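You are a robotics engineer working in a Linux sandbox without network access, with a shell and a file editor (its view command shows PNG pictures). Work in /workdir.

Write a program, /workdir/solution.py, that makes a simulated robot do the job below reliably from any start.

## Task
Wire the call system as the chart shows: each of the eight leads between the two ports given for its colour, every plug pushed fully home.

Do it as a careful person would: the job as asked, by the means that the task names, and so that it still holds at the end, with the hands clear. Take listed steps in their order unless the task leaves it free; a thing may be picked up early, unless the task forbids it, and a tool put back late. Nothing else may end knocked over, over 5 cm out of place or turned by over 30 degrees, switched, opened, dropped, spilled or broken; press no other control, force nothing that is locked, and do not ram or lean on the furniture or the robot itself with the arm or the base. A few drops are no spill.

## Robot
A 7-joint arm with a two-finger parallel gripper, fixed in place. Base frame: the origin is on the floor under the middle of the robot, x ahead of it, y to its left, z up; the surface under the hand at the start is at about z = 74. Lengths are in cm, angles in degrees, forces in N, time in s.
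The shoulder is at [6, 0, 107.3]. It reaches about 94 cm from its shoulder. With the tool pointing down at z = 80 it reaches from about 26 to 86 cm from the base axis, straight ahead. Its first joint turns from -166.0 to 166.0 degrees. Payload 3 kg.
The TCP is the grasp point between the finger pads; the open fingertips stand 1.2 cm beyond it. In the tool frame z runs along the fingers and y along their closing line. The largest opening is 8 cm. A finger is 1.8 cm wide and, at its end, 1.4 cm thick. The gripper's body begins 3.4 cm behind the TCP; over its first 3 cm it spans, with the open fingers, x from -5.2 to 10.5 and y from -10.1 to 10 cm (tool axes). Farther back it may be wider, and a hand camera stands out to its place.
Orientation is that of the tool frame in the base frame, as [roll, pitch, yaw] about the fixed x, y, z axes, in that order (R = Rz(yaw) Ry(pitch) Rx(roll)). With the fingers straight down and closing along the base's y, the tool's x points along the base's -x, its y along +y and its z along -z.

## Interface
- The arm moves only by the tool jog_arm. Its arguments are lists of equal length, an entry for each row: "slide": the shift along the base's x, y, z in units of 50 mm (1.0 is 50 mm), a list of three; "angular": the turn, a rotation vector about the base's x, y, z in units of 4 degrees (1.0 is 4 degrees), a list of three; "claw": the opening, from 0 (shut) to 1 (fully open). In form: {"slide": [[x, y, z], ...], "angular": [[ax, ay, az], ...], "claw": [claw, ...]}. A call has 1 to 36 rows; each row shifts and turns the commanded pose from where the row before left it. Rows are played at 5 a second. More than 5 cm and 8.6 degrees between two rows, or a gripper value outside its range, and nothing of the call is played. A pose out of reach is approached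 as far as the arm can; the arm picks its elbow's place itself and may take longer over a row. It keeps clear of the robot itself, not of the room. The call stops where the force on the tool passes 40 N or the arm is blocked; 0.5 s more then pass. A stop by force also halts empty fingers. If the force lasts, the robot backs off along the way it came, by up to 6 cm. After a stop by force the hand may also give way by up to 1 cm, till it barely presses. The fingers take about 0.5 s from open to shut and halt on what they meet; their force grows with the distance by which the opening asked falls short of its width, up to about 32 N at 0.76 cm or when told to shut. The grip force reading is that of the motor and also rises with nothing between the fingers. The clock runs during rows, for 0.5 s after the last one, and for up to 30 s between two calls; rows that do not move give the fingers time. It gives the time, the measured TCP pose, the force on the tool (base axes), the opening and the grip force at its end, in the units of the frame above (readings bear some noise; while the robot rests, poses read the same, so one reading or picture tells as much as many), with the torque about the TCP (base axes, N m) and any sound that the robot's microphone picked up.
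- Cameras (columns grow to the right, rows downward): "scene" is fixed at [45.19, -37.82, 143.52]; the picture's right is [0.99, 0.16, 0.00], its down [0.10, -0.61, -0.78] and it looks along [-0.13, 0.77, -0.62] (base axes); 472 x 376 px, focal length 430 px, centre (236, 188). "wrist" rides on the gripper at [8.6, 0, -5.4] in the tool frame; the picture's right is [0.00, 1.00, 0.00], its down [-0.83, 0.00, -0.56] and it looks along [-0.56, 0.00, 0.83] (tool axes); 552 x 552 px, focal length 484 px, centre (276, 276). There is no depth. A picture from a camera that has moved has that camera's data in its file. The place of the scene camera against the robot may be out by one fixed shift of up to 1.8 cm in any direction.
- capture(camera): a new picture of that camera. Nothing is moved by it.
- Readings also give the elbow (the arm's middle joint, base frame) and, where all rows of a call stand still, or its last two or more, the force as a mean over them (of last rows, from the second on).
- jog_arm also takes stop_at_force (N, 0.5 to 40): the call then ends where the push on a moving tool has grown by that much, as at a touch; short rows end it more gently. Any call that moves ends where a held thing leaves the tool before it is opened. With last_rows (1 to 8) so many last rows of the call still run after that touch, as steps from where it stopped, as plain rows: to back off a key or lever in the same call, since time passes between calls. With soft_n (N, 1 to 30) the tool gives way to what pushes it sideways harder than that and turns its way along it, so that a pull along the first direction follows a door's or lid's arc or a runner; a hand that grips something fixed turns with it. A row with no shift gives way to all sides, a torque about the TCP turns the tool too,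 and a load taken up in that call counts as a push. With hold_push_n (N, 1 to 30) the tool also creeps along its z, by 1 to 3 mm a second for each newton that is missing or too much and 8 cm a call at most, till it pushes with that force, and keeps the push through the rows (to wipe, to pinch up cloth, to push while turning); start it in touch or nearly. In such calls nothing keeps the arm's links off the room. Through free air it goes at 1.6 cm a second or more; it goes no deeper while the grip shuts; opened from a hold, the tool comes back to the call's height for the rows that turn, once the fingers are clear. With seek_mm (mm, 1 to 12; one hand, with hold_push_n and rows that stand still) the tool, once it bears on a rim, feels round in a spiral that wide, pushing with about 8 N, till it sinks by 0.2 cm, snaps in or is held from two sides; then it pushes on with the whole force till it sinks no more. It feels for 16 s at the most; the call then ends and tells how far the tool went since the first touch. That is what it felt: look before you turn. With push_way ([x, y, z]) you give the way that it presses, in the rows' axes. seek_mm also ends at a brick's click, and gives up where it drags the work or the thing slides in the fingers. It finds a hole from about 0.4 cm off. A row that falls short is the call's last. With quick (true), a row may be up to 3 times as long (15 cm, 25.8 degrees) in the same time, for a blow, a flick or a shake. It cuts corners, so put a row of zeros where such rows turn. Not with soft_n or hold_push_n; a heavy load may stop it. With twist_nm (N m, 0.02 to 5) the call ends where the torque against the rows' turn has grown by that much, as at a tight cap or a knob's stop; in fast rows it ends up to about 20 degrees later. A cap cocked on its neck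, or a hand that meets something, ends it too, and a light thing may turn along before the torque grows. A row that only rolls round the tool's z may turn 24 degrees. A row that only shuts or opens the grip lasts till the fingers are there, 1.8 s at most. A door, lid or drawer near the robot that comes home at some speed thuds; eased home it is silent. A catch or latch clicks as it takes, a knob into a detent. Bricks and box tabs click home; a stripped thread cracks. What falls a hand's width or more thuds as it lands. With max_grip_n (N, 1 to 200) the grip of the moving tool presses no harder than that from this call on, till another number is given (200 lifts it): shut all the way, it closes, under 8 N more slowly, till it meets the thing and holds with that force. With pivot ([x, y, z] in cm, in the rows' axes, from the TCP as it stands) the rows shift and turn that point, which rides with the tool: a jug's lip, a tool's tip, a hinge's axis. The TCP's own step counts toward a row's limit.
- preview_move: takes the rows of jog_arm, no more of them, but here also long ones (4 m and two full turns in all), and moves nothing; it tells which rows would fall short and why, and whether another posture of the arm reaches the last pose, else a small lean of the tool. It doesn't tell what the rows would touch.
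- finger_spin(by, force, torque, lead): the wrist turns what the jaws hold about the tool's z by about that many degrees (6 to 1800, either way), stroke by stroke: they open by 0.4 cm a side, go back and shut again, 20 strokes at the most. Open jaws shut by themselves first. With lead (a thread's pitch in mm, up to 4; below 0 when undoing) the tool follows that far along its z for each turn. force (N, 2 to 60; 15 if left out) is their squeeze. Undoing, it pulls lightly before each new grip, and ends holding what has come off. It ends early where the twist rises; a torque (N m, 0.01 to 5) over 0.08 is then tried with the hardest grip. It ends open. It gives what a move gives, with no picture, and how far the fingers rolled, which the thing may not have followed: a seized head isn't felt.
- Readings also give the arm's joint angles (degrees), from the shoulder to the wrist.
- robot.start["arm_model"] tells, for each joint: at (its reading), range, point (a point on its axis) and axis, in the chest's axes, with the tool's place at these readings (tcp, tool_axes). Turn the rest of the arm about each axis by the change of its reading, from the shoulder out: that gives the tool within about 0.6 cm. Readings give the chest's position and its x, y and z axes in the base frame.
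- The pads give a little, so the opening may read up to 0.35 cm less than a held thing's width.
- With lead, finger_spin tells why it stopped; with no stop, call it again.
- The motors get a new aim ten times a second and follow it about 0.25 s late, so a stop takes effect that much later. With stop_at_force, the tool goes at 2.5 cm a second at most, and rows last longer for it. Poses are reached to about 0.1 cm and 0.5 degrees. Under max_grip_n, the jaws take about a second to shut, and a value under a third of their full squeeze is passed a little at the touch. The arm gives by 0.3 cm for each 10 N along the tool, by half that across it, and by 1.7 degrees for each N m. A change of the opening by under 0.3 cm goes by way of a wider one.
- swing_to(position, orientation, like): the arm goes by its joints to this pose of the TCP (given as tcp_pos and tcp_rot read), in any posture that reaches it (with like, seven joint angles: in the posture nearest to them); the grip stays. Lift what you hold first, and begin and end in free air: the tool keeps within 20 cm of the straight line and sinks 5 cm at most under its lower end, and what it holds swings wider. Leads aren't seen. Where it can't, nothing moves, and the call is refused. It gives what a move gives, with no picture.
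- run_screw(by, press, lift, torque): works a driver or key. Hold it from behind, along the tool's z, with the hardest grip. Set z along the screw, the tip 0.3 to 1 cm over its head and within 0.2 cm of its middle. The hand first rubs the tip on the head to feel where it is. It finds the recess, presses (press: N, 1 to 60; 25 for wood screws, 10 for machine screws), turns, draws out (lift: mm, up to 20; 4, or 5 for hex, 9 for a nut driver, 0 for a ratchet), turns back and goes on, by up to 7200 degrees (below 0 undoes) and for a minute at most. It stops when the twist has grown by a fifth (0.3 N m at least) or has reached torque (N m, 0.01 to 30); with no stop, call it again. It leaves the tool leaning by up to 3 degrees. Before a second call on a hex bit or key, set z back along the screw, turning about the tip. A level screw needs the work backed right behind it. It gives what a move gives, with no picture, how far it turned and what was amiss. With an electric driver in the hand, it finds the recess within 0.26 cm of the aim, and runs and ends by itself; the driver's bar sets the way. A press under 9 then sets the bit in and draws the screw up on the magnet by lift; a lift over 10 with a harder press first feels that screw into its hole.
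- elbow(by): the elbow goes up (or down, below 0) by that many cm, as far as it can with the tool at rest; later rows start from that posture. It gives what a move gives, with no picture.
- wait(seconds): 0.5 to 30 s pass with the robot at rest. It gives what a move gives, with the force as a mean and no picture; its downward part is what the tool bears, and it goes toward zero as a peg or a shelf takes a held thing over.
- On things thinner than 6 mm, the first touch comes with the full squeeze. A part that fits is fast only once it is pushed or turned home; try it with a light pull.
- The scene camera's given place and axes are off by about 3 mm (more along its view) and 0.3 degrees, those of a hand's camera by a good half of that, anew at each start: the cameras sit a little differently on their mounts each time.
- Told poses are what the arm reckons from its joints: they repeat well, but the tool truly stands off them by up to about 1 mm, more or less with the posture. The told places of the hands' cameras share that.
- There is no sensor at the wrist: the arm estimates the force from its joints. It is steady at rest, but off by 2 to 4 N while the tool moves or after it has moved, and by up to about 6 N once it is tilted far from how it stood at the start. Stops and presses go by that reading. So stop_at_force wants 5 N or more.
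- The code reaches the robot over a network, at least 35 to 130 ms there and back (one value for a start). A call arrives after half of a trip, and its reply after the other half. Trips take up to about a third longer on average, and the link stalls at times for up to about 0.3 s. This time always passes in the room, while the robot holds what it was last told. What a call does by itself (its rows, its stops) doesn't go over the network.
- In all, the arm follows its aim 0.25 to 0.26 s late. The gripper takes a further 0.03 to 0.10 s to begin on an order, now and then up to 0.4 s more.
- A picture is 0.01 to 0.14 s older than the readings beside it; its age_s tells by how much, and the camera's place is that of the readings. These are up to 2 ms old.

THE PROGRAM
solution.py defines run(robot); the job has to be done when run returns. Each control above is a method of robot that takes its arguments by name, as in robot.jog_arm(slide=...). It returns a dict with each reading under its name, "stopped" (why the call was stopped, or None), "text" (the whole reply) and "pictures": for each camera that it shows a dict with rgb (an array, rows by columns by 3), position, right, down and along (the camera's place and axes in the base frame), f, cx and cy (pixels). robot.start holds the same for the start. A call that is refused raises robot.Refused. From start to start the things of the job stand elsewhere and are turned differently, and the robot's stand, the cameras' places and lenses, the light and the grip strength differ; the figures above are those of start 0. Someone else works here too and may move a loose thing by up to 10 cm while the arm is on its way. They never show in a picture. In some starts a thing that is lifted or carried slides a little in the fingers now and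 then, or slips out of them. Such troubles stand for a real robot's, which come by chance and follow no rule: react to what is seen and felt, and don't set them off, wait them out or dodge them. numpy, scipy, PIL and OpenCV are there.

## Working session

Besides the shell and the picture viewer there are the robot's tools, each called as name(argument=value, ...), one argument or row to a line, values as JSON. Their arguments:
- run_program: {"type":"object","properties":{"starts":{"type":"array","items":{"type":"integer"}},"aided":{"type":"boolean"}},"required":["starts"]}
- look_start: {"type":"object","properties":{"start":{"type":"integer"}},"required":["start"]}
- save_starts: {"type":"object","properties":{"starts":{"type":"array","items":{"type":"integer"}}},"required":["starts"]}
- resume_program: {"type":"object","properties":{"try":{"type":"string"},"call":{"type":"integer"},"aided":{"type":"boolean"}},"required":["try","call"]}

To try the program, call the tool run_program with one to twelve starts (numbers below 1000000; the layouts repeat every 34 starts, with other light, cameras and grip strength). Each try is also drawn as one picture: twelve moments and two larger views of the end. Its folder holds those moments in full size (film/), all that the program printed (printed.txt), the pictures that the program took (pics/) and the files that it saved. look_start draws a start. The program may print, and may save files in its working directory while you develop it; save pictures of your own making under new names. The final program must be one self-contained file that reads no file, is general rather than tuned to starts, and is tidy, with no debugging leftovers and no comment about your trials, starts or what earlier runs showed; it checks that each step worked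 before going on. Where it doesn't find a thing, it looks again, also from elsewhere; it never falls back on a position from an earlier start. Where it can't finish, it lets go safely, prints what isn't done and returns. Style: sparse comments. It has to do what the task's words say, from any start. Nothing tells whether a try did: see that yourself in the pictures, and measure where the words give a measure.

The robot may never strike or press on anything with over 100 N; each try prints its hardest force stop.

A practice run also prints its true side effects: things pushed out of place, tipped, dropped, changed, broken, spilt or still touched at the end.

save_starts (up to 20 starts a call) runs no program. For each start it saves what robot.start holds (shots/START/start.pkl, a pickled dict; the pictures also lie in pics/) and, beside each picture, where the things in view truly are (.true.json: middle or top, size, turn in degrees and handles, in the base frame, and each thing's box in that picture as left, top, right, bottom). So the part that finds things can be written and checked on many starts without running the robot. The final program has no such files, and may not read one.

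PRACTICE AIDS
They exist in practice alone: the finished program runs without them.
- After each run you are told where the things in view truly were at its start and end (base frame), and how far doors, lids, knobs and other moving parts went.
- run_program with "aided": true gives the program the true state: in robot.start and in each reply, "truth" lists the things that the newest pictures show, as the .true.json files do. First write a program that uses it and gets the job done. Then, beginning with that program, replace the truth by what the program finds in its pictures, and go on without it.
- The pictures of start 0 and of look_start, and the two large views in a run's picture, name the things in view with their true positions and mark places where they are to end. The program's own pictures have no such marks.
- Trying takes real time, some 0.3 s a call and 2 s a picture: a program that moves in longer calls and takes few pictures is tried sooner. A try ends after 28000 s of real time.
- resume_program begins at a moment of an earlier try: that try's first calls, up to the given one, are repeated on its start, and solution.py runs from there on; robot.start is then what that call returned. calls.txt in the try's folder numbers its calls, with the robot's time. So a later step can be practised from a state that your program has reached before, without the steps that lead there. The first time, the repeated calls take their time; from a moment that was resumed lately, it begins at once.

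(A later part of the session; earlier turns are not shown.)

View /workdir/v/a.png

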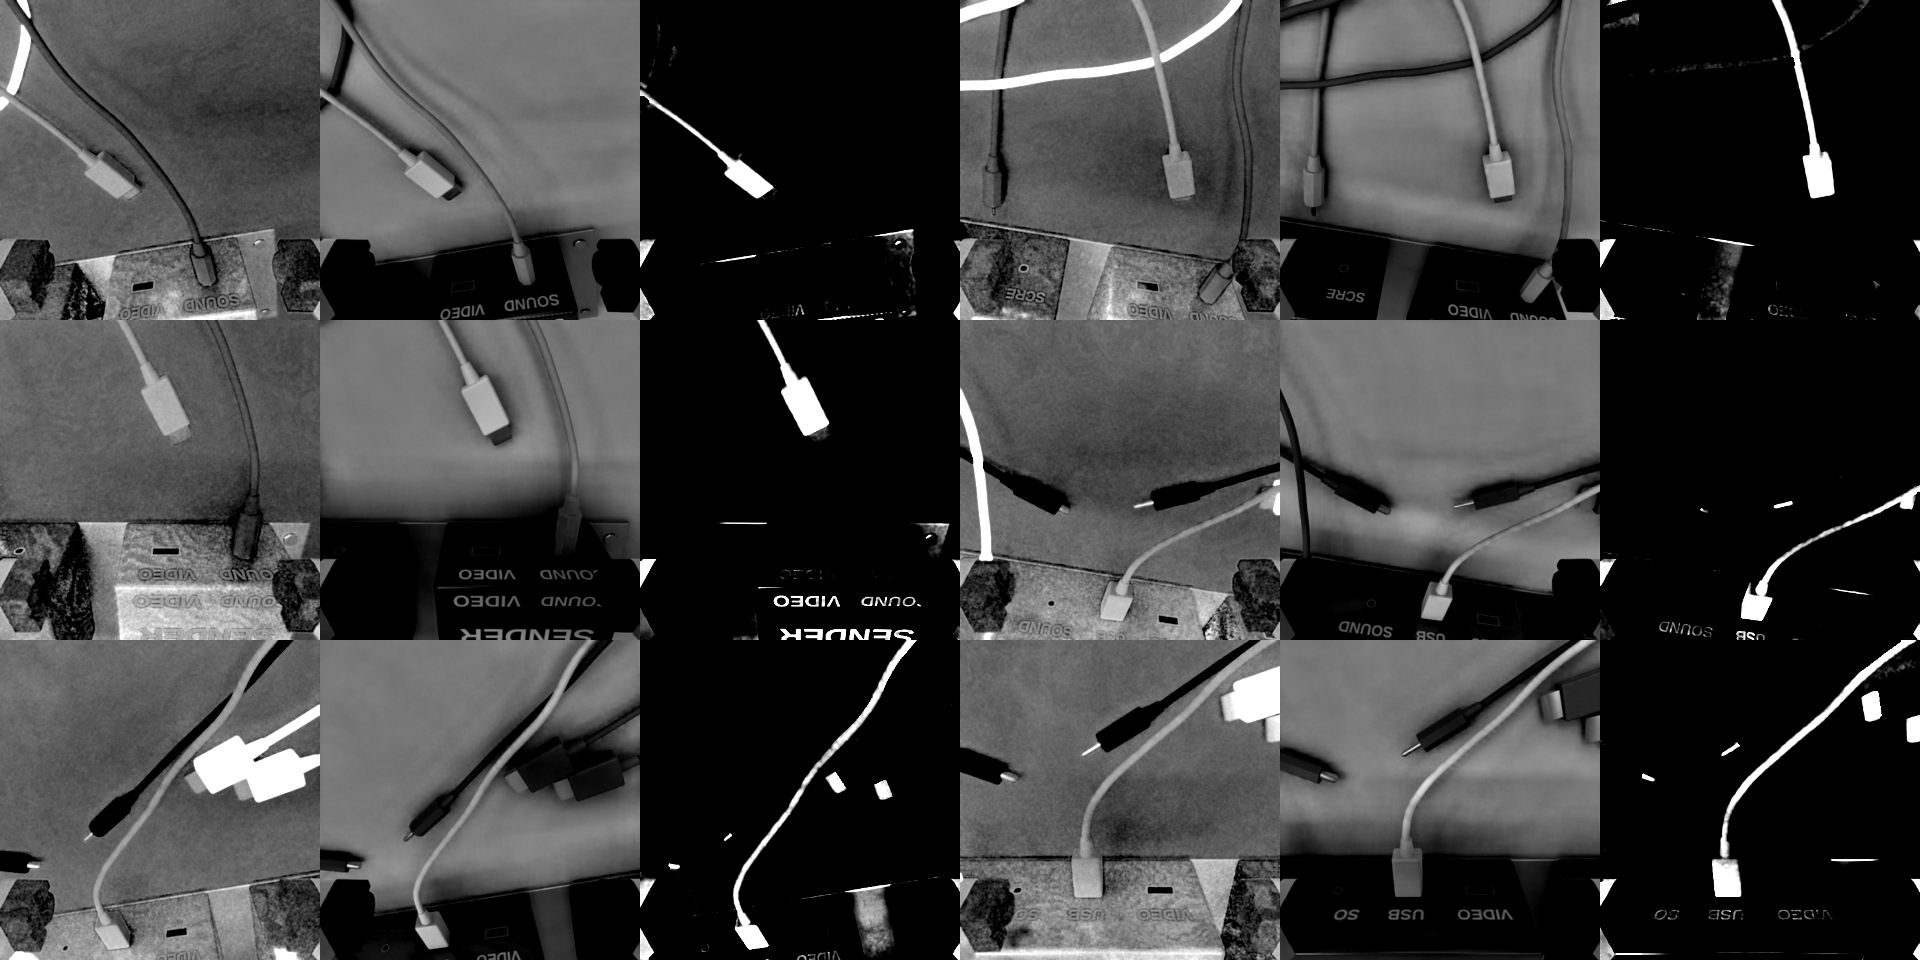

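```bash
cd /workdir && ls && wc -l src/*.py && cat src/p0_base.py && cat build.py
```

```text
ba.py
ba2.py
build.py
cal.pkl
coarse.py
geo.py
lib0.py
lr.py
mont.py
obs.pkl
obs2.pkl
pics
plugs.pkl
ports.py
rough.pkl
runs
shots
sol.py
solution.py
src
start0
t1.py
t2.py
t3.py
t4.py
t5.py
t6.py
t7.py
t8.py
t9.py
v
vg.py
   39 src/dev.py
  108 src/p0_base.py
  126 src/p1_rack.py
  205 src/p2_see.py
  147 src/p3_arm.py
  252 src/p4_job.py
  877 total
"""Wires the call system: finds the rack, then picks up each plug and pushes it into its port.

Rack frame (cm): origin on the table under the middle of the port face, x into the rack, y to the left, z up.
"""
from collections import namedtuple
from itertools import product

import cv2
import numpy as np
from scipy.ndimage import median_filter
from scipy.optimize import least_squares
from scipy.spatial.transform import Rotation

TABLE = 74.0
# y from, y to, depth, height
UNITS = [(33.0, 42.5, 8, 6.2), (15.9, 29.6, 10, 7.0), (-9.8, 12.7, 11, 7.4), (-26.6, -13.0, 9, 6.0),
         (-42.5, -28.9, 10, 7.0)]
PORT_Z = 3.47
PORTS = {
    'sender SOUND': ('jack', 40.0), 'sender VIDEO': ('hdmi', 35.5),
    'sound SCREEN': ('jack', 27.0), 'sound LINE': ('jack', 22.8), 'sound USB': ('usb', 18.6),
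    'computer VIDEO': ('hdmi', 10.1), 'computer USB': ('usb', 5.8), 'computer SOUND': ('jack', 1.5),
    'computer NET': ('net', -2.8), 'computer POWER': ('dc', -7.1),
    'hub NET 1': ('net', -15.6), 'hub NET 2': ('net', -19.8), 'hub POWER': ('dc', -24.0),
    'power OUT 1': ('dc', -31.5), 'power OUT 2': ('dc', -35.7), 'power NET': ('net', -39.9),
}
CHART = {
    'white': ('sound USB', 'computer USB'), 'pink': ('sender SOUND', 'sound SCREEN'),
    'purple': ('sender VIDEO', 'computer VIDEO'), 'green': ('sound LINE', 'computer SOUND'),
    'red': ('computer POWER', 'power OUT 1'), 'blue': ('computer NET', 'hub NET 1'),
    'orange': ('hub POWER', 'power OUT 2'), 'yellow': ('hub NET 2', 'power NET'),
}
# Size of the plug's body, length of its metal tip, and the outline of the port (height 0: round).
Kind = namedtuple('Kind', 'length width height tip outline')
KINDS = {
    'jack': Kind(2.8, 1.11, 1.11, 1.4, (0.58, 0)), 'dc': Kind(2.8, 1.11, 1.11, 1.0, (0.76, 0)),
    'usb': Kind(2.8, 1.6, 1.2, 0.9, (1.42, 0.68)), 'hdmi': Kind(2.8, 1.96, 1.2, 0.9, (1.62, 0.66)),
    'net': Kind(2.8, 1.58, 1.2, 1.3, (1.4, 1.0)),
}
BOOT = 1.2
# Hue and saturation, with the table taken as grey.
HUES = {'pink': (-24, 0.14), 'purple': (265, 0.22), 'green': (122, 0.24), 'red': (2, 0.48),
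        'blue': (222, 0.35), 'orange': (25, 0.40), 'yellow': (50, 0.35)}
COLOURS = list(CHART)
CAMERA_AT, CAMERA_ALONG = (8.6, 0, -5.4), (-0.5621, 0, 0.8271)
UP = np.array([0.0, 0.0, 1.0])


def turn(yaw, pitch=0.0, roll=0.0):
    """Rotation in degrees; a positive pitch raises the x axis."""
    return Rotation.from_euler('xyz', [roll, -pitch, yaw], degrees=True).as_matrix()


def wrap(angle):
    return (angle + 180) % 360 - 180


def blur(image, sigma):
    return cv2.GaussianBlur(image, (0, 0), sigma)


def ramp(value, low, high):
    return np.clip((value - low) / (high - low), 0, 1)


def kind_of(colour):
    return KINDS[PORTS[CHART[colour][0]][0]]


class Frame:
    """The rack frame within the base frame."""

    def __init__(self, x, y, yaw, z=TABLE):
        self.origin, self.yaw, self.axes = np.array([x, y, z], float), yaw, turn(yaw)

    def to_base(self, point):
        return self.origin + self.axes @ point

    def from_base(self, point):
        return (np.asarray(point, float) - self.origin) @ self.axes


BASE = Frame(0, 0, 0, 0)


class View:
    """A picture with its camera placed in a frame; mount is the camera's error (shift, turn)."""

    def __init__(self, picture, frame=BASE, mount=np.zeros(6)):
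        axes = np.array([picture['right'], picture['down'], picture['along']], float).T
        self.pos = frame.from_base(np.array(picture['position']) + axes @ mount[:3])
        self.axes = frame.axes.T @ axes @ Rotation.from_rotvec(mount[3:], degrees=True).as_matrix()
        self.f, self.centre = picture['f'], np.array([picture['cx'], picture['cy']]) - 0.5
        self.rgb = picture['rgb']

    def depth(self, points):
        return (points - self.pos) @ self.axes[:, 2]

    def project(self, points):
        local = (points - self.pos) @ self.axes
        return self.centre + self.f * local[..., :2] / np.maximum(local[..., 2:], 0.05)

    def sample(self, image, points, outside=0.0, how=cv2.INTER_LINEAR):
        """The image's values at a 2-D array of points."""
        pixels = self.project(points).astype(np.float32)
        return cv2.remap(image, pixels[..., 0], pixels[..., 1], how, borderValue=(outside,) * 4)


import sys,glob,re
dev = len(sys.argv)<2 or sys.argv[1]!='final'
out = sys.argv[2] if len(sys.argv)>2 else 'solution.py'
txt=''.join(open(f).read() for f in sorted(glob.glob('/workdir/src/p*.py')))
if dev: txt+=open('/workdir/src/dev.py').read()
else: txt=''.join(l for l in txt.splitlines(True) if '#DBG' not in l).rstrip()+'\n'
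open('/workdir/'+out,'w').write(txt)
```

```bash
cd /workdir && cat src/p2_see.py
```

```text
# ---------------------------------------------------------------- seeing the leads

EMPTY, HIDDEN = len(COLOURS), len(COLOURS) + 1


def table_colour(pictures):
    pixels = np.concatenate([p['rgb'][:len(p['rgb']) // 2:4, ::4].reshape(-1, 3) for p in pictures]) + 2.0
    pixels = pixels[pixels.sum(1) > np.median(pixels.sum(1))]
    return np.median(pixels / pixels.mean(1, keepdims=True), 0)


def box_corners(*spans):
    return np.array(list(product(*spans)), float)


class Sight(View):
    """A view with, for each pixel, its lead (label) and how surely it shows each colour (maps)."""

    def __init__(self, picture, frame, mount, table):
        super().__init__(picture, frame, mount)
        balanced = (self.rgb / table).astype(np.float32)
        r, g, b = np.moveaxis(blur(balanced, 0.9) + 6, -1, 0)
        light = (r + g + b) / 3
        across, along = (r - (g + b) / 2) / (3 * light), 0.866 * (g - b) / (3 * light)
        hue, saturation = np.degrees(np.arctan2(along, across)), np.hypot(across, along)
        nearest = np.argmin([abs(wrap(hue - h)) for h, _ in HUES.values()], 0)
        self.maps = {colour: ramp(saturation / full, 0.22, 0.55) * (nearest == i) * ramp(-abs(wrap(hue - h)), -26, -16)
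                     for i, (colour, (h, full)) in enumerate(HUES.items())}
        hidden = np.zeros(light.shape, np.uint8)
        for u0, u1, depth, height in UNITS + [(-45.5, 45.5, 12, 0.3)]:
            self.fill(hidden, box_corners((-0.15 if height > 1 else -0.8, depth), (u0 - 0.2, u1 + 0.2), (0, height)))
        size = len(light)
        hidden[int(0.71 * size):, :int(0.24 * size)] = hidden[int(0.71 * size):, -int(0.24 * size):] = 1
        vivid = cv2.dilate((np.maximum(sum(self.maps.values()), saturation > 0.07) > 0.15).astype(np.uint8), np.ones((5, 5)))

        # White differs from the table mainly by being a little bluer.
        def background(image, fill):
            small = np.where(vivid | hidden, fill, image)[2::6, 2::6]
            return cv2.resize(blur(median_filter(small, 21, mode='nearest'), 3), image.shape[::-1])

        r, g, b = np.moveaxis(np.log(blur(balanced * (1 - vivid[..., None]), 1.6) + 2), -1, 0)
        blueness = b - (r + g) / 2
        self.light = light / background(light, np.median(light[:size // 2]))
        self.maps['white'] = (ramp(blueness - background(blueness, 0), 0.014, 0.038)
                              * ramp(self.light, 0.55, 0.7) * (1 - vivid))
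        stack = np.array([self.maps[colour] for colour in COLOURS])
        self.label = np.where(stack.max(0) > 0.5, stack.argmax(0), EMPTY).astype(np.uint8)
        self.label[hidden > 0] = HIDDEN

    def fill(self, mask, corners):
        cv2.fillConvexPoly(mask, cv2.convexHull(self.project(corners).clip(-2e4, 2e4).round().astype(np.int32)), 1)

    def without(self, plug):
        """The labels with this plug marked as something in the way."""
        mask = np.zeros(self.label.shape, np.uint8)
        body, boot, tip = plug.outlines()
        for part in (np.r_[body, tip], boot):
            self.fill(mask, part)
        mask = cv2.dilate(mask, np.ones((9, 9)))
        own = (self.label == COLOURS.index(plug.colour)) | (self.label == COLOURS.index('white')) & self.metal(plug)
        return np.where(own & (mask > 0), HIDDEN, self.label).astype(np.uint8)

    def metal(self, plug):
        mask = np.zeros(self.label.shape, np.uint8)
        self.fill(mask, plug.outlines()[2])
        return cv2.dilate(mask, np.ones((9, 9))) > 0

    def evidence(self, colour):
        """How surely each pixel shows the colour, and whether it can tell: other things may be in front."""
        other = (self.label != COLOURS.index(colour)) & (self.label != EMPTY)
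        return self.maps[colour].astype(np.float32), 1 - cv2.dilate(other.astype(np.float32), np.ones((5, 5)))


class Plug:
    """A plug's body: its middle, and its turn in degrees with x toward the tip."""

    def __init__(self, colour, pose, quality=0.0):
        self.colour, self.kind, self.pose, self.quality = colour, kind_of(colour), np.array(pose, float), quality
        self.pos, (self.yaw, self.pitch, self.roll) = self.pose[:3], self.pose[3:]
        self.axes = turn(self.yaw, self.pitch, self.roll)

    def at(self, along):
        return self.pos + along * self.axes[:, 0]

    def outlines(self):
        """Corners of the body, of the boot behind it, and of the tip."""
        length, width, height, tip, outline = self.kind
        angles = np.radians(np.arange(22.5, 360, 45))
        ring = np.stack([np.cos(angles), np.sin(angles)], -1) / np.cos(angles[0])
        section = ring * width / 2
        if outline[1]:
            section = np.sign(ring) * [width / 2, height / 2] - 0.08 * np.sign(ring) * (abs(ring) < 0.9)
        end = length / 2
        parts = (((-end, section), (end, section)), ((-end - BOOT, 0.25 * ring), (-end, 0.36 * ring)),
                 ((end, 0.9 * section), (end + tip, 0.9 * section)))
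        return [self.pos + np.array([(x, *p) for x, cut in part for p in cut]) @ self.axes.T for part in parts]


def silhouette(view, corners, pixels, softness):
    hull = cv2.convexHull(view.project(corners).astype(np.float32))[:, 0].astype(float)
    edges = np.roll(hull, -1, 0) - hull
    normals = edges[:, ::-1] * [1, -1] / (np.linalg.norm(edges, axis=1, keepdims=True) + 1e-9)
    outside = (normals @ pixels.T - (normals * hull).sum(1, keepdims=True)).max(0)
    return 0.5 - 0.5 * np.tanh(outside / softness)


def fit_plug(sights, guess, spread):
    """Fits the plug's silhouette to the sights; spread is how far each part of the pose may leave the guess."""
    plug = guess
    for fuzz in (0.2, 0.07):
        patches = []
        for sight in sights:
            scale = sight.f / max(sight.depth(plug.pos), 4)
            region = np.zeros(sight.label.shape, np.uint8)
            body, boot, tip = plug.outlines()
            sight.fill(region, np.r_[body, boot])
            region = cv2.dilate(region, np.ones((2 * int(scale * (0.25 + 2 * fuzz)) + 1,) * 2))
            stride = max(1, int(scale * fuzz))
            rows, cols = (i * stride for i in np.nonzero(region[::stride, ::stride]))
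            shown, known = sight.evidence(plug.colour)
            pixels, weight = np.stack([cols, rows], -1).astype(float), known[rows, cols]
            if plug.colour == 'white':
                weight = weight * (1 - silhouette(sight, tip, pixels, 1) * (1 - silhouette(sight, body, pixels, 1)))
            if len(pixels):
                patches.append((sight, pixels, blur(shown, 0.7 * scale * fuzz)[rows, cols], weight,
                                scale * fuzz, stride / scale))
        if not patches:
            return Plug(plug.colour, plug.pose)

        def models(pose):
            body, boot, _ = Plug(plug.colour, pose).outlines()
            return [np.maximum(silhouette(s, body, px, soft), silhouette(s, boot, px, soft))
                    for s, px, _, _, soft, _ in patches]

        def errors(pose):
            return np.concatenate([(model - shown) * weight * size / 0.07
                                   for model, (_, _, shown, weight, _, size) in zip(models(pose), patches)]
                                  + [(pose - guess.pose) / spread])

        steps = np.array([0.01, 0.01, 0.01, 0.5, 0.5, 1.0])

        def slopes(pose):
            return ((np.array([errors(pose + d) for d in np.diag(steps)]) - errors(pose)) / steps[:, None]).T

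        plug = Plug(plug.colour, least_squares(errors, plug.pose, slopes, x_scale=steps, max_nfev=15, ftol=1e-3).x)
    hit = miss = 0
    for model, (_, _, shown, weight, _, size) in zip(models(plug.pose), patches):
        hit += np.sum(model * shown * weight) * size ** 2
        miss += np.sum((model - shown) ** 2 * weight) * size ** 2
    return Plug(plug.colour, plug.pose, hit / (hit + 3 * miss + 0.2 * len(sights)))


def spot_plugs(sights, colour, xs, ys, heights):
    """Likely places of plugs of a colour within the spans xs and ys, best first."""
    step, (length, width) = 0.2, kind_of(colour)[:2]
    x, y = np.meshgrid(np.arange(xs[0] - 3, xs[1] + 3, step), np.arange(ys[0] - 3, ys[1] + 3, step), indexing='ij')
    grid = np.stack(np.meshgrid(*[np.arange(-15, 16) * step] * 2, indexing='ij'), -1)
    images = [np.dstack([(2 * shown - 1) * known, 1.0 * (s.label != HIDDEN)]).astype(np.float32)
              for s in sights for shown, known in [s.evidence(colour)]]
    best, poses = np.full(x.shape, -9.0), np.zeros(x.shape + (2,))
    for z in heights:
        total = sum(s.sample(image, np.stack([x, y, 0 * x + z], -1)) for s, image in zip(sights, images))
        top = total[..., 0] / np.maximum(total[..., 1], 1)
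        for yaw in range(-180, 180, 15):
            a, u = np.moveaxis(grid @ turn(yaw)[:2, :2], -1, 0)
            a, u, behind = abs(a) - length / 2, abs(u), a < 0
            zones = ((1.0, (a < -0.1) & (u < width / 2 - 0.1)), (0.35, behind & (a > 0.3) & (a < 1.5) & (u < 0.22)),
                     (-0.4, (a < 0) & (abs(u - width / 2 - 0.7) < 0.25)), (-0.25, ~behind & (a > 1.0) & (a < 1.6) & (u < 0.5)))
            score = cv2.filter2D(top, -1, sum(w * zone / zone.sum() for w, zone in zones)) - 0.03 * z
            poses[score > best] = z, yaw
            best = np.maximum(best, score)
    best[(x < xs[0]) | (x > xs[1]) | (y < ys[0]) | (y > ys[1])] = -9
    found = []
    while best.max() > 0.85 and len(found) < 4:
        at = np.unravel_index(best.argmax(), best.shape)
        found.append(Plug(colour, [x[at], y[at], *poses[at], 0, 0], best[at]))
        local = (np.stack([x, y, 0 * x + found[-1].pos[2]], -1) - found[-1].pos) @ found[-1].axes
        best[(abs(local[..., 0]) < 2.2) & (abs(local[..., 1]) < width - 0.2)] = -9
    return found


def clutter(sights, plug, reach):
    """Balls that fill the leads round a plug, itself left out: rows of x, y, z, radius and colour."""
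    step = 0.125
    flat = np.arange(-reach, reach, step)
    points = np.stack(np.meshgrid(plug.pos[0] + flat, plug.pos[1] + flat, np.arange(0.2, 5.5, step), indexing='ij'), -1)
    points = points.reshape(-1, 3)
    points = points[points[:, 0] < 0]
    labels, radii = np.zeros((0, len(points)), np.uint8), np.zeros((0, len(points)))
    for sight in sights:
        label = np.pad(sight.without(plug), 1, constant_values=HIDDEN)
        inside = sum(cv2.distanceTransform((label == i).astype(np.uint8), cv2.DIST_L2, 5) for i in range(EMPTY))
        cols, rows = (sight.project(points) + 1.5).clip(0, len(label) - 1).astype(int).T
        labels = np.r_[labels, [label[rows, cols]]]
        radii = np.r_[radii, [inside[rows, cols] * sight.depth(points) / sight.f]]
        keep = labels[-1] != EMPTY
        points, labels, radii = points[keep], labels[:, keep], radii[:, keep]
    balls = []
    for i in range(EMPTY):
        radius = np.where(labels == i, radii, 9).min(0)
        keep = ((labels == i).sum(0) >= 2) & (radius > 0.12)
        balls.append(np.c_[points[keep], np.minimum(radius[keep], 0.55), np.full(keep.sum(), i)])
    return np.concatenate(balls)
```

```bash
cd /workdir && cat src/p3_arm.py
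```

```text
# ---------------------------------------------------------------- the arm and its hand

FLIP = np.diag([-1.0, 1.0, -1.0])
FINGERTIP, PAD, FINGER = 1.2, 0.9, 1.4
# A hand pose has its axes x ahead (away from the camera), y along the closing line and z up the fingers.
Pose = namedtuple('Pose', 'pos axes')


def shifted(pose, shift=(0, 0, 0), back=0.0):
    """The pose moved by a shift, and drawn back along its fingers."""
    return Pose(pose.pos + shift + back * pose.axes[:, 2], pose.axes)


class Arm:
    def __init__(self, robot):
        self.robot, self.reply, self.frame = robot, robot.start, BASE
        self.shoulder = np.array(robot.start['chest position']) + robot.start['arm_model']['point'][0]
        self.wrist_range = robot.start['arm_model']['range'][-1]
        self.gap, self.offsets, self.sounds = robot.start['finger_gap'], [], []
        self.take_stock()

    def told(self):
        return Pose(np.array(self.reply['tcp_pos'], float),
                    Rotation.from_euler('xyz', self.reply['tcp_rot'], degrees=True).as_matrix() @ FLIP)

    def take_stock(self):
        self.aim = self.told()

    def offset(self):
        """How far the TCP, as the hand camera's place gives it, stands off its reading."""
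        return np.mean(self.offsets, 0) if self.offsets else np.zeros(3)

    def pose(self):
        pos, axes = self.told()
        return Pose(self.frame.from_base(pos + self.offset()), self.frame.axes.T @ axes)

    def reaches(self, pose, margin=1.5):
        axes, pos = self.frame.axes @ pose.axes, self.frame.to_base(pose.pos) - self.shoulder
        flange = (pos + 21 * axes[:, 2]) @ axes
        twist = np.degrees(np.arctan2(flange[1], flange[0]))
        return (np.hypot(np.hypot(*flange[:2]) - 8.8, flange[2]) < 71.9 - margin and np.hypot(*pos[:2]) > 25
                and self.wrist_range[0] + 10 < twist < self.wrist_range[1] - 10 and abs(twist) < 135)

    def call(self, control, **arguments):
        reply = control(**arguments)
        self.sounds += [str(reply['heard'])] if reply.get('heard') else []
        return reply

    def jog(self, rows, **options):
        self.reply = self.call(self.robot.jog_arm, slide=[(r[:3] / 5).tolist() for r in rows],
                               angular=[(r[3:] / 4).tolist() for r in rows],
                               claw=[float(min(self.gap / 8, 1))] * len(rows), **options)
        log_move(self, options)  #DBG
        return not self.reply['stopped']

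    def move(self, *poses, gap=None, step=3.5, rest=0, **options):
        """Goes through the poses at step cm a row. False if it was stopped on the way."""
        self.gap = self.gap if gap is None else gap
        rows = []
        for pose in poses:
            pos, axes = self.frame.to_base(pose.pos) - self.offset(), self.frame.axes @ pose.axes
            change = np.r_[pos - self.aim.pos, Rotation.from_matrix(axes @ self.aim.axes.T).as_rotvec(degrees=True)]
            count = int(max(np.linalg.norm(change[:3]) / step, np.linalg.norm(change[3:]) / 7)) + 1
            rows += [change / count] * count
            self.aim = Pose(pos, axes)
        rows += [np.zeros(6)] * rest
        done = all(self.jog(rows[i:i + 36], **options) for i in range(0, len(rows), 36))
        if not done or rest > 1:
            self.take_stock()
        return done

    def grip(self, gap):
        """Opens or shuts the fingers where they are, and gives the opening reached."""
        self.gap = gap
        self.jog([np.zeros(6)] * 2)
        return self.reply['finger_gap']

    def photo(self, settled=False):
        reply = self.call(self.robot.capture, camera='wrist')
        picture = reply['pictures']['wrist']
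        if settled:
            pos, axes = self.told()
            self.offsets.append(np.array(picture['position']) - pos - axes @ FLIP @ CAMERA_AT)
        log_photo(reply)  #DBG
        return picture


def underside(gap):
    """Points on the lower side of the hand: body, the box ahead of it, camera and fingers."""
    def patch(xs, ys, z):
        return [(x, y, z) for x in np.linspace(*xs, 3) for y in np.linspace(*ys, int((ys[1] - ys[0]) / 1.5) + 2)]

    outer = gap / 2 + FINGER
    return np.array(patch((-2.3, 2.3), (-10.2, 10.2), 3.4) + patch((2.3, 5.4), (-1.7, 1.7), 4.5)
                    + patch((-10.5, -2.3), (-2.5, 2.5), 4.7) + patch((-1, 1), (-outer, outer), -FINGERTIP)
                    + patch((-1.1, 1.1), (-outer - 1.3, outer + 1.3), 2.3))


def clears_rack(pose, gap, seated):
    """Whether the hand, there and on its way down, keeps off the units and the plugs in them."""
    points = pose.pos + underside(gap) @ pose.axes.T
    x, y, z = np.concatenate([points + back * pose.axes[:, 2] for back in (0, 2.5, 5)]).T
    boxes = [(-0.45, u0 - 1.2, u1 + 1.2, height + 0.3) for u0, u1, _, height in UNITS] + [(-1.3, -47, 47, 0.7)]
    boxes += [(-4.3, PORTS[name][1] - 1.5, PORTS[name][1] + 1.5, PORT_Z + 0.85) for name in seated]
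    return not any(((x > front) & (y > y0) & (y < y1) & (z < top)).any() for front, y0, y1, top in boxes)


def hindrance(pose, gap, balls, nose):
    """Roughly the length of cable in the way of a grip, or lying on the nose cm of plug ahead of it."""
    x, y, z = ((balls[:, :3] - pose.pos) @ pose.axes).T
    radius, y = balls[:, 3], abs(y)
    high = ramp(z + radius + FINGERTIP, 0.0, 0.25)
    level = high * ramp(PAD + radius - abs(x), -0.2, 0.1)
    outer = gap / 2 + FINGER + 0.7 * np.clip(z - 0.7, 0, 1.8)
    under = level * ramp(y + radius - gap / 2, -0.15, 0.1) * ramp(outer + radius - y, -0.15, 0.1)
    between = level * ramp(gap / 2 + 0.5 - y, 0, 0.5) * ramp(z, 2.5, 1.5)
    lying = high * (x > PAD) * (x < nose) * (y < 0.7) * ramp(z, 1.5, 0.8)
    return np.sum(np.maximum(under * np.where(radius > 0.33, 12, 0.6), 2 * between) + 0.3 * lying) / 45


Grip = namedtuple('Grip', 'cost pose gap lean')


def plan_grip(arm, plug, balls, leans, seated):
    """The best way to take a plug by its sides, so that the hand has one of the leans once the plug is level."""
    kind = plug.kind
    balls = balls[np.linalg.norm(balls[:, :2] - plug.pos[:2], axis=1) < 4.5]
    best = Grip(np.inf, None, 0, 0)
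    for lean, skew, along, high, room in product(leans, (0, 12, -12, 24, -24, 36, -36), (-0.35, 0.05, -0.75, -1.15),
                                                 (0.28, 0.52), (0.5, 0.28, 0.8)):
        cost = (0.012 * (lean - leans[0]) + (skew / 45) ** 2 + 0.5 * (along + 0.35) ** 2 + 0.4 * (high - 0.28)
                + 0.5 * abs(room - 0.5))
        tilt = lean + plug.pitch
        if cost >= best.cost or not -15 < tilt < 23:
            continue
        axes, middle = turn(plug.yaw + skew, tilt), plug.at(along)
        lowest = FINGERTIP * axes[2, 2] + PAD * abs(axes[2, 0])
        rise = max(middle[2] - kind.height / 2, 0) + high + lowest - middle[2]
        pose = Pose(middle + axes[:, 2] * rise / axes[2, 2], axes)
        slant = np.radians(abs(skew))
        gap = kind.width / np.cos(slant) + 2 * PAD * np.tan(slant) + 2 * room
        cost += hindrance(pose, gap, balls, kind.length / 2 + kind.tip - along)
        if cost < best.cost and clears_rack(pose, gap, seated) and arm.reaches(pose, 1.0):
            best = Grip(cost, pose, gap, lean)
    return best
```

```bash
cd /workdir && cat src/p4_job.py src/dev.py
```

```text
# ---------------------------------------------------------------- the job

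TRAVEL = 10.0


class Unfinished(Exception):
    pass


def seat(colour, port):
    return Plug(colour, [-kind_of(colour).length / 2, PORTS[port][1], PORT_Z, 0, 0, 0])


class Job:
    def __init__(self, robot):
        self.robot, self.arm = robot, Arm(robot)
        self.mount, self.table = np.zeros(6), np.ones(3)
        self.seated, self.last_seen = {}, {}

    # -------- looking

    def stand(self, pos, yaw=0.0, tilt=0.0, camera=False):
        """The pose with the TCP, or else the camera, at pos; the hand leans back more where reach wants it."""
        for lean in np.arange(tilt, 31, 4):
            axes = turn(yaw, lean)
            pose = Pose(np.array(pos, float) - camera * axes @ FLIP @ CAMERA_AT, axes)
            pose.pos[2] = max(pose.pos[2], TRAVEL - 0.5)
            if self.arm.reaches(pose):
                break
        return pose

    def photo_from(self, pose, rest=1, gap=8):
        self.arm.move(pose, gap=gap, rest=rest)
        return self.arm.photo(settled=rest > 1)

    def sight(self, picture):
        sight = Sight(picture, self.arm.frame, self.mount, self.table)
        for port, colour in self.seated.items():
            sight.label = sight.without(seat(colour, port))
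        return sight

    def nearest_first(self, ys):
        return sorted(ys, reverse=bool(self.arm.pose().pos[1] > 0))

    def overview(self, y, x=-17.0):
        return self.photo_from(self.stand([x, y, 23], tilt=-10))

    def survey(self):
        arm = self.arm
        pictures = [self.robot.start['pictures']['scene']]
        for attempt in range(4):
            if attempt:
                pictures = self.look_round()
            _, frame = find_rack(pictures)
            if frame is None:
                continue
            arm.frame = frame
            arm.move(Pose(np.r_[arm.pose().pos[:2], max(arm.pose().pos[2], 23)], arm.pose().axes))
            wide = [self.overview(y) for y in self.nearest_first([-36, -12, 12, 36])]
            score, frame = find_rack(wide)
            log('rack', score)  #DBG
            if score > 1.8 and self.measure_rack(frame):
                sights = [self.sight(picture) for picture in wide]
                for colour in COLOURS:
                    self.last_seen[colour] = self.plugs_in(sights, colour, (-52, 52), [0.6])
                return
        raise Unfinished('the rack was not found')

    def look_round(self):
        self.arm.frame = BASE
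        return [self.photo_from(Pose(turn(yaw) @ [45, 0, 0] + (TABLE + 34) * UP, turn(yaw)))
                for yaw in self.nearest_first(range(-75, 76, 30))]

    def measure_rack(self, frame):
        arm = self.arm
        arm.frame = frame
        stands = [(-8, y, 13, 0) for y in self.nearest_first([(u0 + u1) / 2 for u0, u1, _, _ in UNITS])]
        side = np.sign(stands[-1][1])
        stands += [(-7, side * 6, 12, -side * 28), (-7, -side * 3, 12, side * 28)]
        close = [self.photo_from(self.stand(s[:3], s[3]), rest=3) for s in stands]
        fingers = [self.photo_from(self.stand([x, y, TRAVEL]), gap=4.8) for x, y in ((-20, 3), (-22, -1), (-19, -4))]
        gap, pads = arm.reply['finger_gap'], find_pads(fingers)
        for reach in (1.8, 0.4):
            sightings = [(p, found) for p in close for found in [find_ports(View(p, frame, self.mount), reach)] if found]
            if len({name for _, found in sightings for name in found}) < 10:
                return False
            frame, self.mount, misfit = calibrate(frame, sightings, pads, gap)
        arm.frame, self.table = frame, table_colour(close)
        log('calibrated', frame.origin, frame.yaw, self.mount, misfit, pads is not None, arm.offset())  #DBG
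        event('rig', frame.origin, frame.yaw, self.mount, self.table)  #DBG
        return misfit < 2

    def open_ports(self, colour):
        return [port for port in CHART[colour] if port not in self.seated]

    def plugs_in(self, sights, colour, ys, heights):
        """The loose plugs of a colour that the sights show, left one first."""
        plugs = []
        for guess in spot_plugs(sights, colour, (-34, -1), ys, heights):
            plug = fit_plug(sights, guess, np.array([1, 1, 0.1, 30, 3, 5]))
            if plug.quality > 0.5 and all(np.linalg.norm(plug.pos - p.pos) > 1 for p in plugs):
                plugs.append(plug)
        plugs = sorted(plugs, key=lambda p: -p.quality)[:len(self.open_ports(colour))]
        return sorted(plugs, key=lambda p: -p.pos[1])

    def find(self, colour):
        """Looks where the lead was last seen, then along the whole table."""
        wanted, last = len(self.open_ports(colour)), self.last_seen[colour]
        y = np.clip(np.mean([p.pos[1] for p in last] or [PORTS[port][1] for port in CHART[colour]]), -42, 42)
        sights, plugs = [], []
        places = [(y, -17), (y - 10, -23), (y + 10, -21)] + [(u, -19) for u in sorted(range(-44, 45, 22), key=lambda u: abs(u - y))]
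        for u, x in places:
            sights.append(self.sight(self.overview(np.clip(u, -44, 44), x)))
            plugs = self.plugs_in(sights, colour, (-60, 60), [0.6, 1.5, 2.4] if len(sights) > 1 else [0.6])
            if len(plugs) == wanted or plugs and len(sights) == 3:
                break
        self.last_seen[colour] = plugs or last
        log('find', colour, len(sights), [(p.pose, p.quality) for p in plugs])  #DBG
        return plugs

    def inspect(self, guess):
        """Looks at a plug from three sides. Gives its pose and the clutter round it, or None."""
        x, y, _ = guess.pos
        side = 1 if self.arm.pose().pos[1] > y else -1
        stands = [self.stand([x - 10, y + s * 6, 15], -s * 14, 0, True) for s in (side, -side)]
        stands.append(self.stand([x - 3.5, y, 16.5], 0, -8, True))
        sights = [self.sight(self.photo_from(pose)) for pose in stands]
        fits = []
        for spot in spot_plugs(sights, guess.colour, (x - 3, min(x + 3, -0.5)), (y - 2.5, y + 2.5), [0.6, 1.2, 1.8, 2.5, 3.2])[:2]:
            for yaw, roll in ((0, 0), (180, 0), (0, 90)):
                start = Plug(spot.colour, spot.pose + [0, 0, 0, yaw, 0, roll])
                fits.append(fit_plug(sights, start, np.array([1, 1, 0.3, 30, 8, 8])))
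                if fits[-1].quality > 0.74:
                    break
        fits = [p for p in fits if p.quality > 0.5]
        if not fits:
            log('not seen close')  #DBG
            return None
        plug = max(fits, key=lambda p: p.quality - 0.05 * np.linalg.norm(p.pos[:2] - guess.pos[:2]))
        log('inspect', plug.colour, plug.pose, plug.quality, truth_near(self, plug.colour, plug.pos))  #DBG
        event('inspect', plug.colour, plug.pose, plug.quality, list(self.seated.items()))  #DBG
        if plug.pos[2] < plug.kind.height / 2 + 0.15 and abs(plug.pitch) < 5:
            plug = Plug(plug.colour, [*plug.pos[:2], plug.kind.height / 2, plug.yaw, 0, plug.roll], plug.quality)
        return plug, clutter(sights, plug, 6)

    # -------- handling

    def leans(self, port):
        """Leans of the hand with which it can reach into this port."""
        at = np.array([-1.2, PORTS[port][1], PORT_Z + 1])
        least = next((lean for lean in range(6, 25, 2) if self.arm.reaches(Pose(at, turn(0, lean)), 1.2)), 24)
        return [least, least + 7, least + 14]

    def rise(self):
        pose = self.arm.pose()
        self.arm.move(shifted(pose, max(TRAVEL - pose.pos[2], 0) * UP))

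    def take(self, grip, width):
        """Comes down on a grip and shuts the fingers. True if they hold something of that width."""
        arm = self.arm
        above = shifted(grip.pose, back=4.5)
        arm.move(shifted(above, max(TRAVEL - above.pos[2], 0) * UP), above, gap=grip.gap, rest=2)
        down = arm.move(shifted(grip.pose, back=1.6), step=1.5) and arm.move(grip.pose, step=0.4, rest=1)
        held = arm.grip(0) if down else 0
        log('take', down, held, arm.pose().pos - grip.pose.pos)  #DBG
        if abs(held - width + 0.04) < 0.13:
            return True
        arm.grip(grip.gap)
        arm.move(shifted(arm.pose(), back=4.5))
        self.rise()
        return False

    def plug_in(self, plug, grip, port):
        arm, kind = self.arm, plug.kind
        if not self.take(grip, kind.width):
            return False
        # The fingers turn the plug into line and centre it.
        pos, axes = arm.pose()
        x, _, z = (plug.pos - pos) @ axes
        held = Plug(plug.colour, [x, 0, z, 0, -grip.lean, 0])
        axes = turn(0, grip.lean)
        home = Pose(seat(plug.colour, port).pos - axes @ held.pos, axes)
        lifted = shifted(arm.pose(), 6.5 * UP - 1.5 * plug.axes[:, 0])
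        across = shifted(home, [min(lifted.pos[0], -8) - home.pos[0], 0, 3.5])
        ready = shifted(home, [-4.5, 0, 1.5])
        arm.move(lifted, across, shifted(home, [-5.5, 0, 3.5]), ready, step=2, rest=2)
        arm.photo()
        log_held(self, held)  #DBG
        if abs(arm.reply['finger_gap'] - kind.width) > 0.25:
            log('lost')  #DBG
            self.rise()
            return False
        arm.sounds.clear()
        arm.move(shifted(home, [-kind.tip - 0.8, 0, 0]), shifted(home, [-kind.tip - 0.5, 0, 0]), step=1, rest=1)
        arm.jog([np.zeros(6)] * 4, hold_push_n=15, seek_mm=4, push_way=arm.frame.axes[:, 0].tolist())
        arm.take_stock()
        short = home.pos - arm.pose().pos
        snapped = any('snap' in sound for sound in arm.sounds)
        log('insert', port, snapped, short, arm.reply.get('the tool went since the first touch'), arm.reply['stopped'])  #DBG
        if not snapped:
            arm.move(shifted(arm.pose(), [-2, 0, 0]), step=1)
            arm.photo()  #DBG
            log_held(self, held)  #DBG
            arm.move(Pose(np.array([-12, home.pos[1], 6]), home.axes), Pose(np.array([-12, home.pos[1], 2.4]), home.axes), step=1.5)
        arm.grip(kind.width + 1.1)
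        arm.move(shifted(arm.pose(), back=TRAVEL - arm.pose().pos[2]))
        if snapped:
            self.seated[port] = plug.colour
        return snapped

    def advance(self, colour):
        """Tries to seat one more plug of this lead."""
        plugs, ports = self.find(colour), self.open_ports(colour)
        if not plugs:
            return False
        if len(plugs) < len(ports):
            ports = [min(ports, key=lambda port: abs(PORTS[port][1] - plugs[0].pos[1]))]
        # The plug that opens the loop goes first, so that the other is not dragged to the rack.
        pairs = sorted(zip(plugs, ports, (1, -1)), key=lambda p: p[2] * (p[0].pos[1] - PORTS[p[1]][1]))
        for guess, port, _ in pairs:
            seen = self.inspect(guess)
            if seen is None:
                continue
            plug, balls = seen
            grip = plan_grip(self.arm, plug, balls, self.leans(port), self.seated)
            log_grip(plug, grip, balls)  #DBG
            if grip.cost < 1.2:
                done = self.plug_in(plug, grip, port)
                if done:
                    self.last_seen[colour] = [p for p in plugs if p is not guess] or plugs
                return done
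        return False

    def work(self):
        self.survey()
        order = ['yellow', 'orange', 'blue', 'red', 'green', 'purple', 'pink', 'white']
        for _ in range(2):
            for colour in order:
                while self.open_ports(colour) and self.advance(colour):
                    pass
        for y in self.nearest_first([-30, 0, 30]):  #DBG
            self.overview(y)  #DBG


def run(robot):
    job = Job(robot)
    try:
        job.work()
    except Unfinished as trouble:
        print('Stopped:', trouble)
    missing = [f'{colour} plug in {port}' for colour in CHART for port in job.open_ports(colour)]
    print('Not done: ' + ', '.join(missing) if missing else 'All eight leads are plugged in.')


import pickle, traceback, time
EVENTS, STATE = [], dict(photos=0, time=0, truth=[])
def fmt(x):
    if isinstance(x, np.ndarray): return '[' + ' '.join('%.2f' % v for v in x.ravel()) + ']'
    if isinstance(x, (float, np.floating)): return '%.2f' % x
    if isinstance(x, (list, tuple)): return '(' + ' '.join(map(fmt, x)) + ')'
    return str(x)
def log(*a):
    with open('log.txt', 'a') as f: f.write('%.0f #%d ' % (STATE['time'], STATE['photos'] - 1) + ' '.join(map(fmt, a)) + '\n')
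def event(name, *a):
    EVENTS.append((name, STATE['photos'] - 1, a)); pickle.dump(EVENTS, open('events.pkl', 'wb'))
def log_move(arm, options):
    r = arm.reply; STATE['time'] = r['time']
    if (r['stopped'] and 'seek_mm' not in options) or (r.get('heard') and 'snap' not in str(r['heard'])):
        log('  !move', arm.pose().pos, r.get('heard'), r['contact_force'], r['stopped'])
def log_photo(reply):
    STATE['photos'] += 1; STATE['truth'] = reply.get('truth', [])
    if reply.get('heard'): log('  !heard', reply['heard'])
def truths(job, colour):
    fr = job.arm.frame
    return [(fr.from_base(t['centre']), wrap(t['yaw'] + 90 - fr.yaw), t['tilt']) for t in STATE['truth'] if t['name'].startswith(colour + ' plug')]
def truth_near(job, colour, pos):
    t = truths(job, colour)
    return ('truth', min(t, key=lambda t: np.linalg.norm(t[0] - pos))) if t else ''
def log_held(job, held):
    pos, axes = job.arm.pose(); t = truth_near(job, held.colour, pos)
    log('held', held.pose, job.arm.reply['finger_gap'], *(['true in hand', (t[1][0] - pos) @ axes, t[1][1:]] if t else []))
    event('held', held.colour, held.pose, pos, axes, t)
def log_grip(plug, grip, balls):
    if grip.pose is None: log('grip none'); return
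    log('grip', grip.cost, 'rel', (grip.pose.pos - plug.pos) @ plug.axes, 'skew', wrap(np.degrees(np.arctan2(grip.pose.axes[1, 0], grip.pose.axes[0, 0])) - plug.yaw), 'gap', grip.gap, 'lean', grip.lean, 'balls', len(balls))
    event('grip', grip.cost, grip.pose.pos, grip.pose.axes, grip.gap)
_run = run
def run(robot):
    try: _run(robot)
    except Exception:
        log(traceback.format_exc()); print(traceback.format_exc()[-200:])
```

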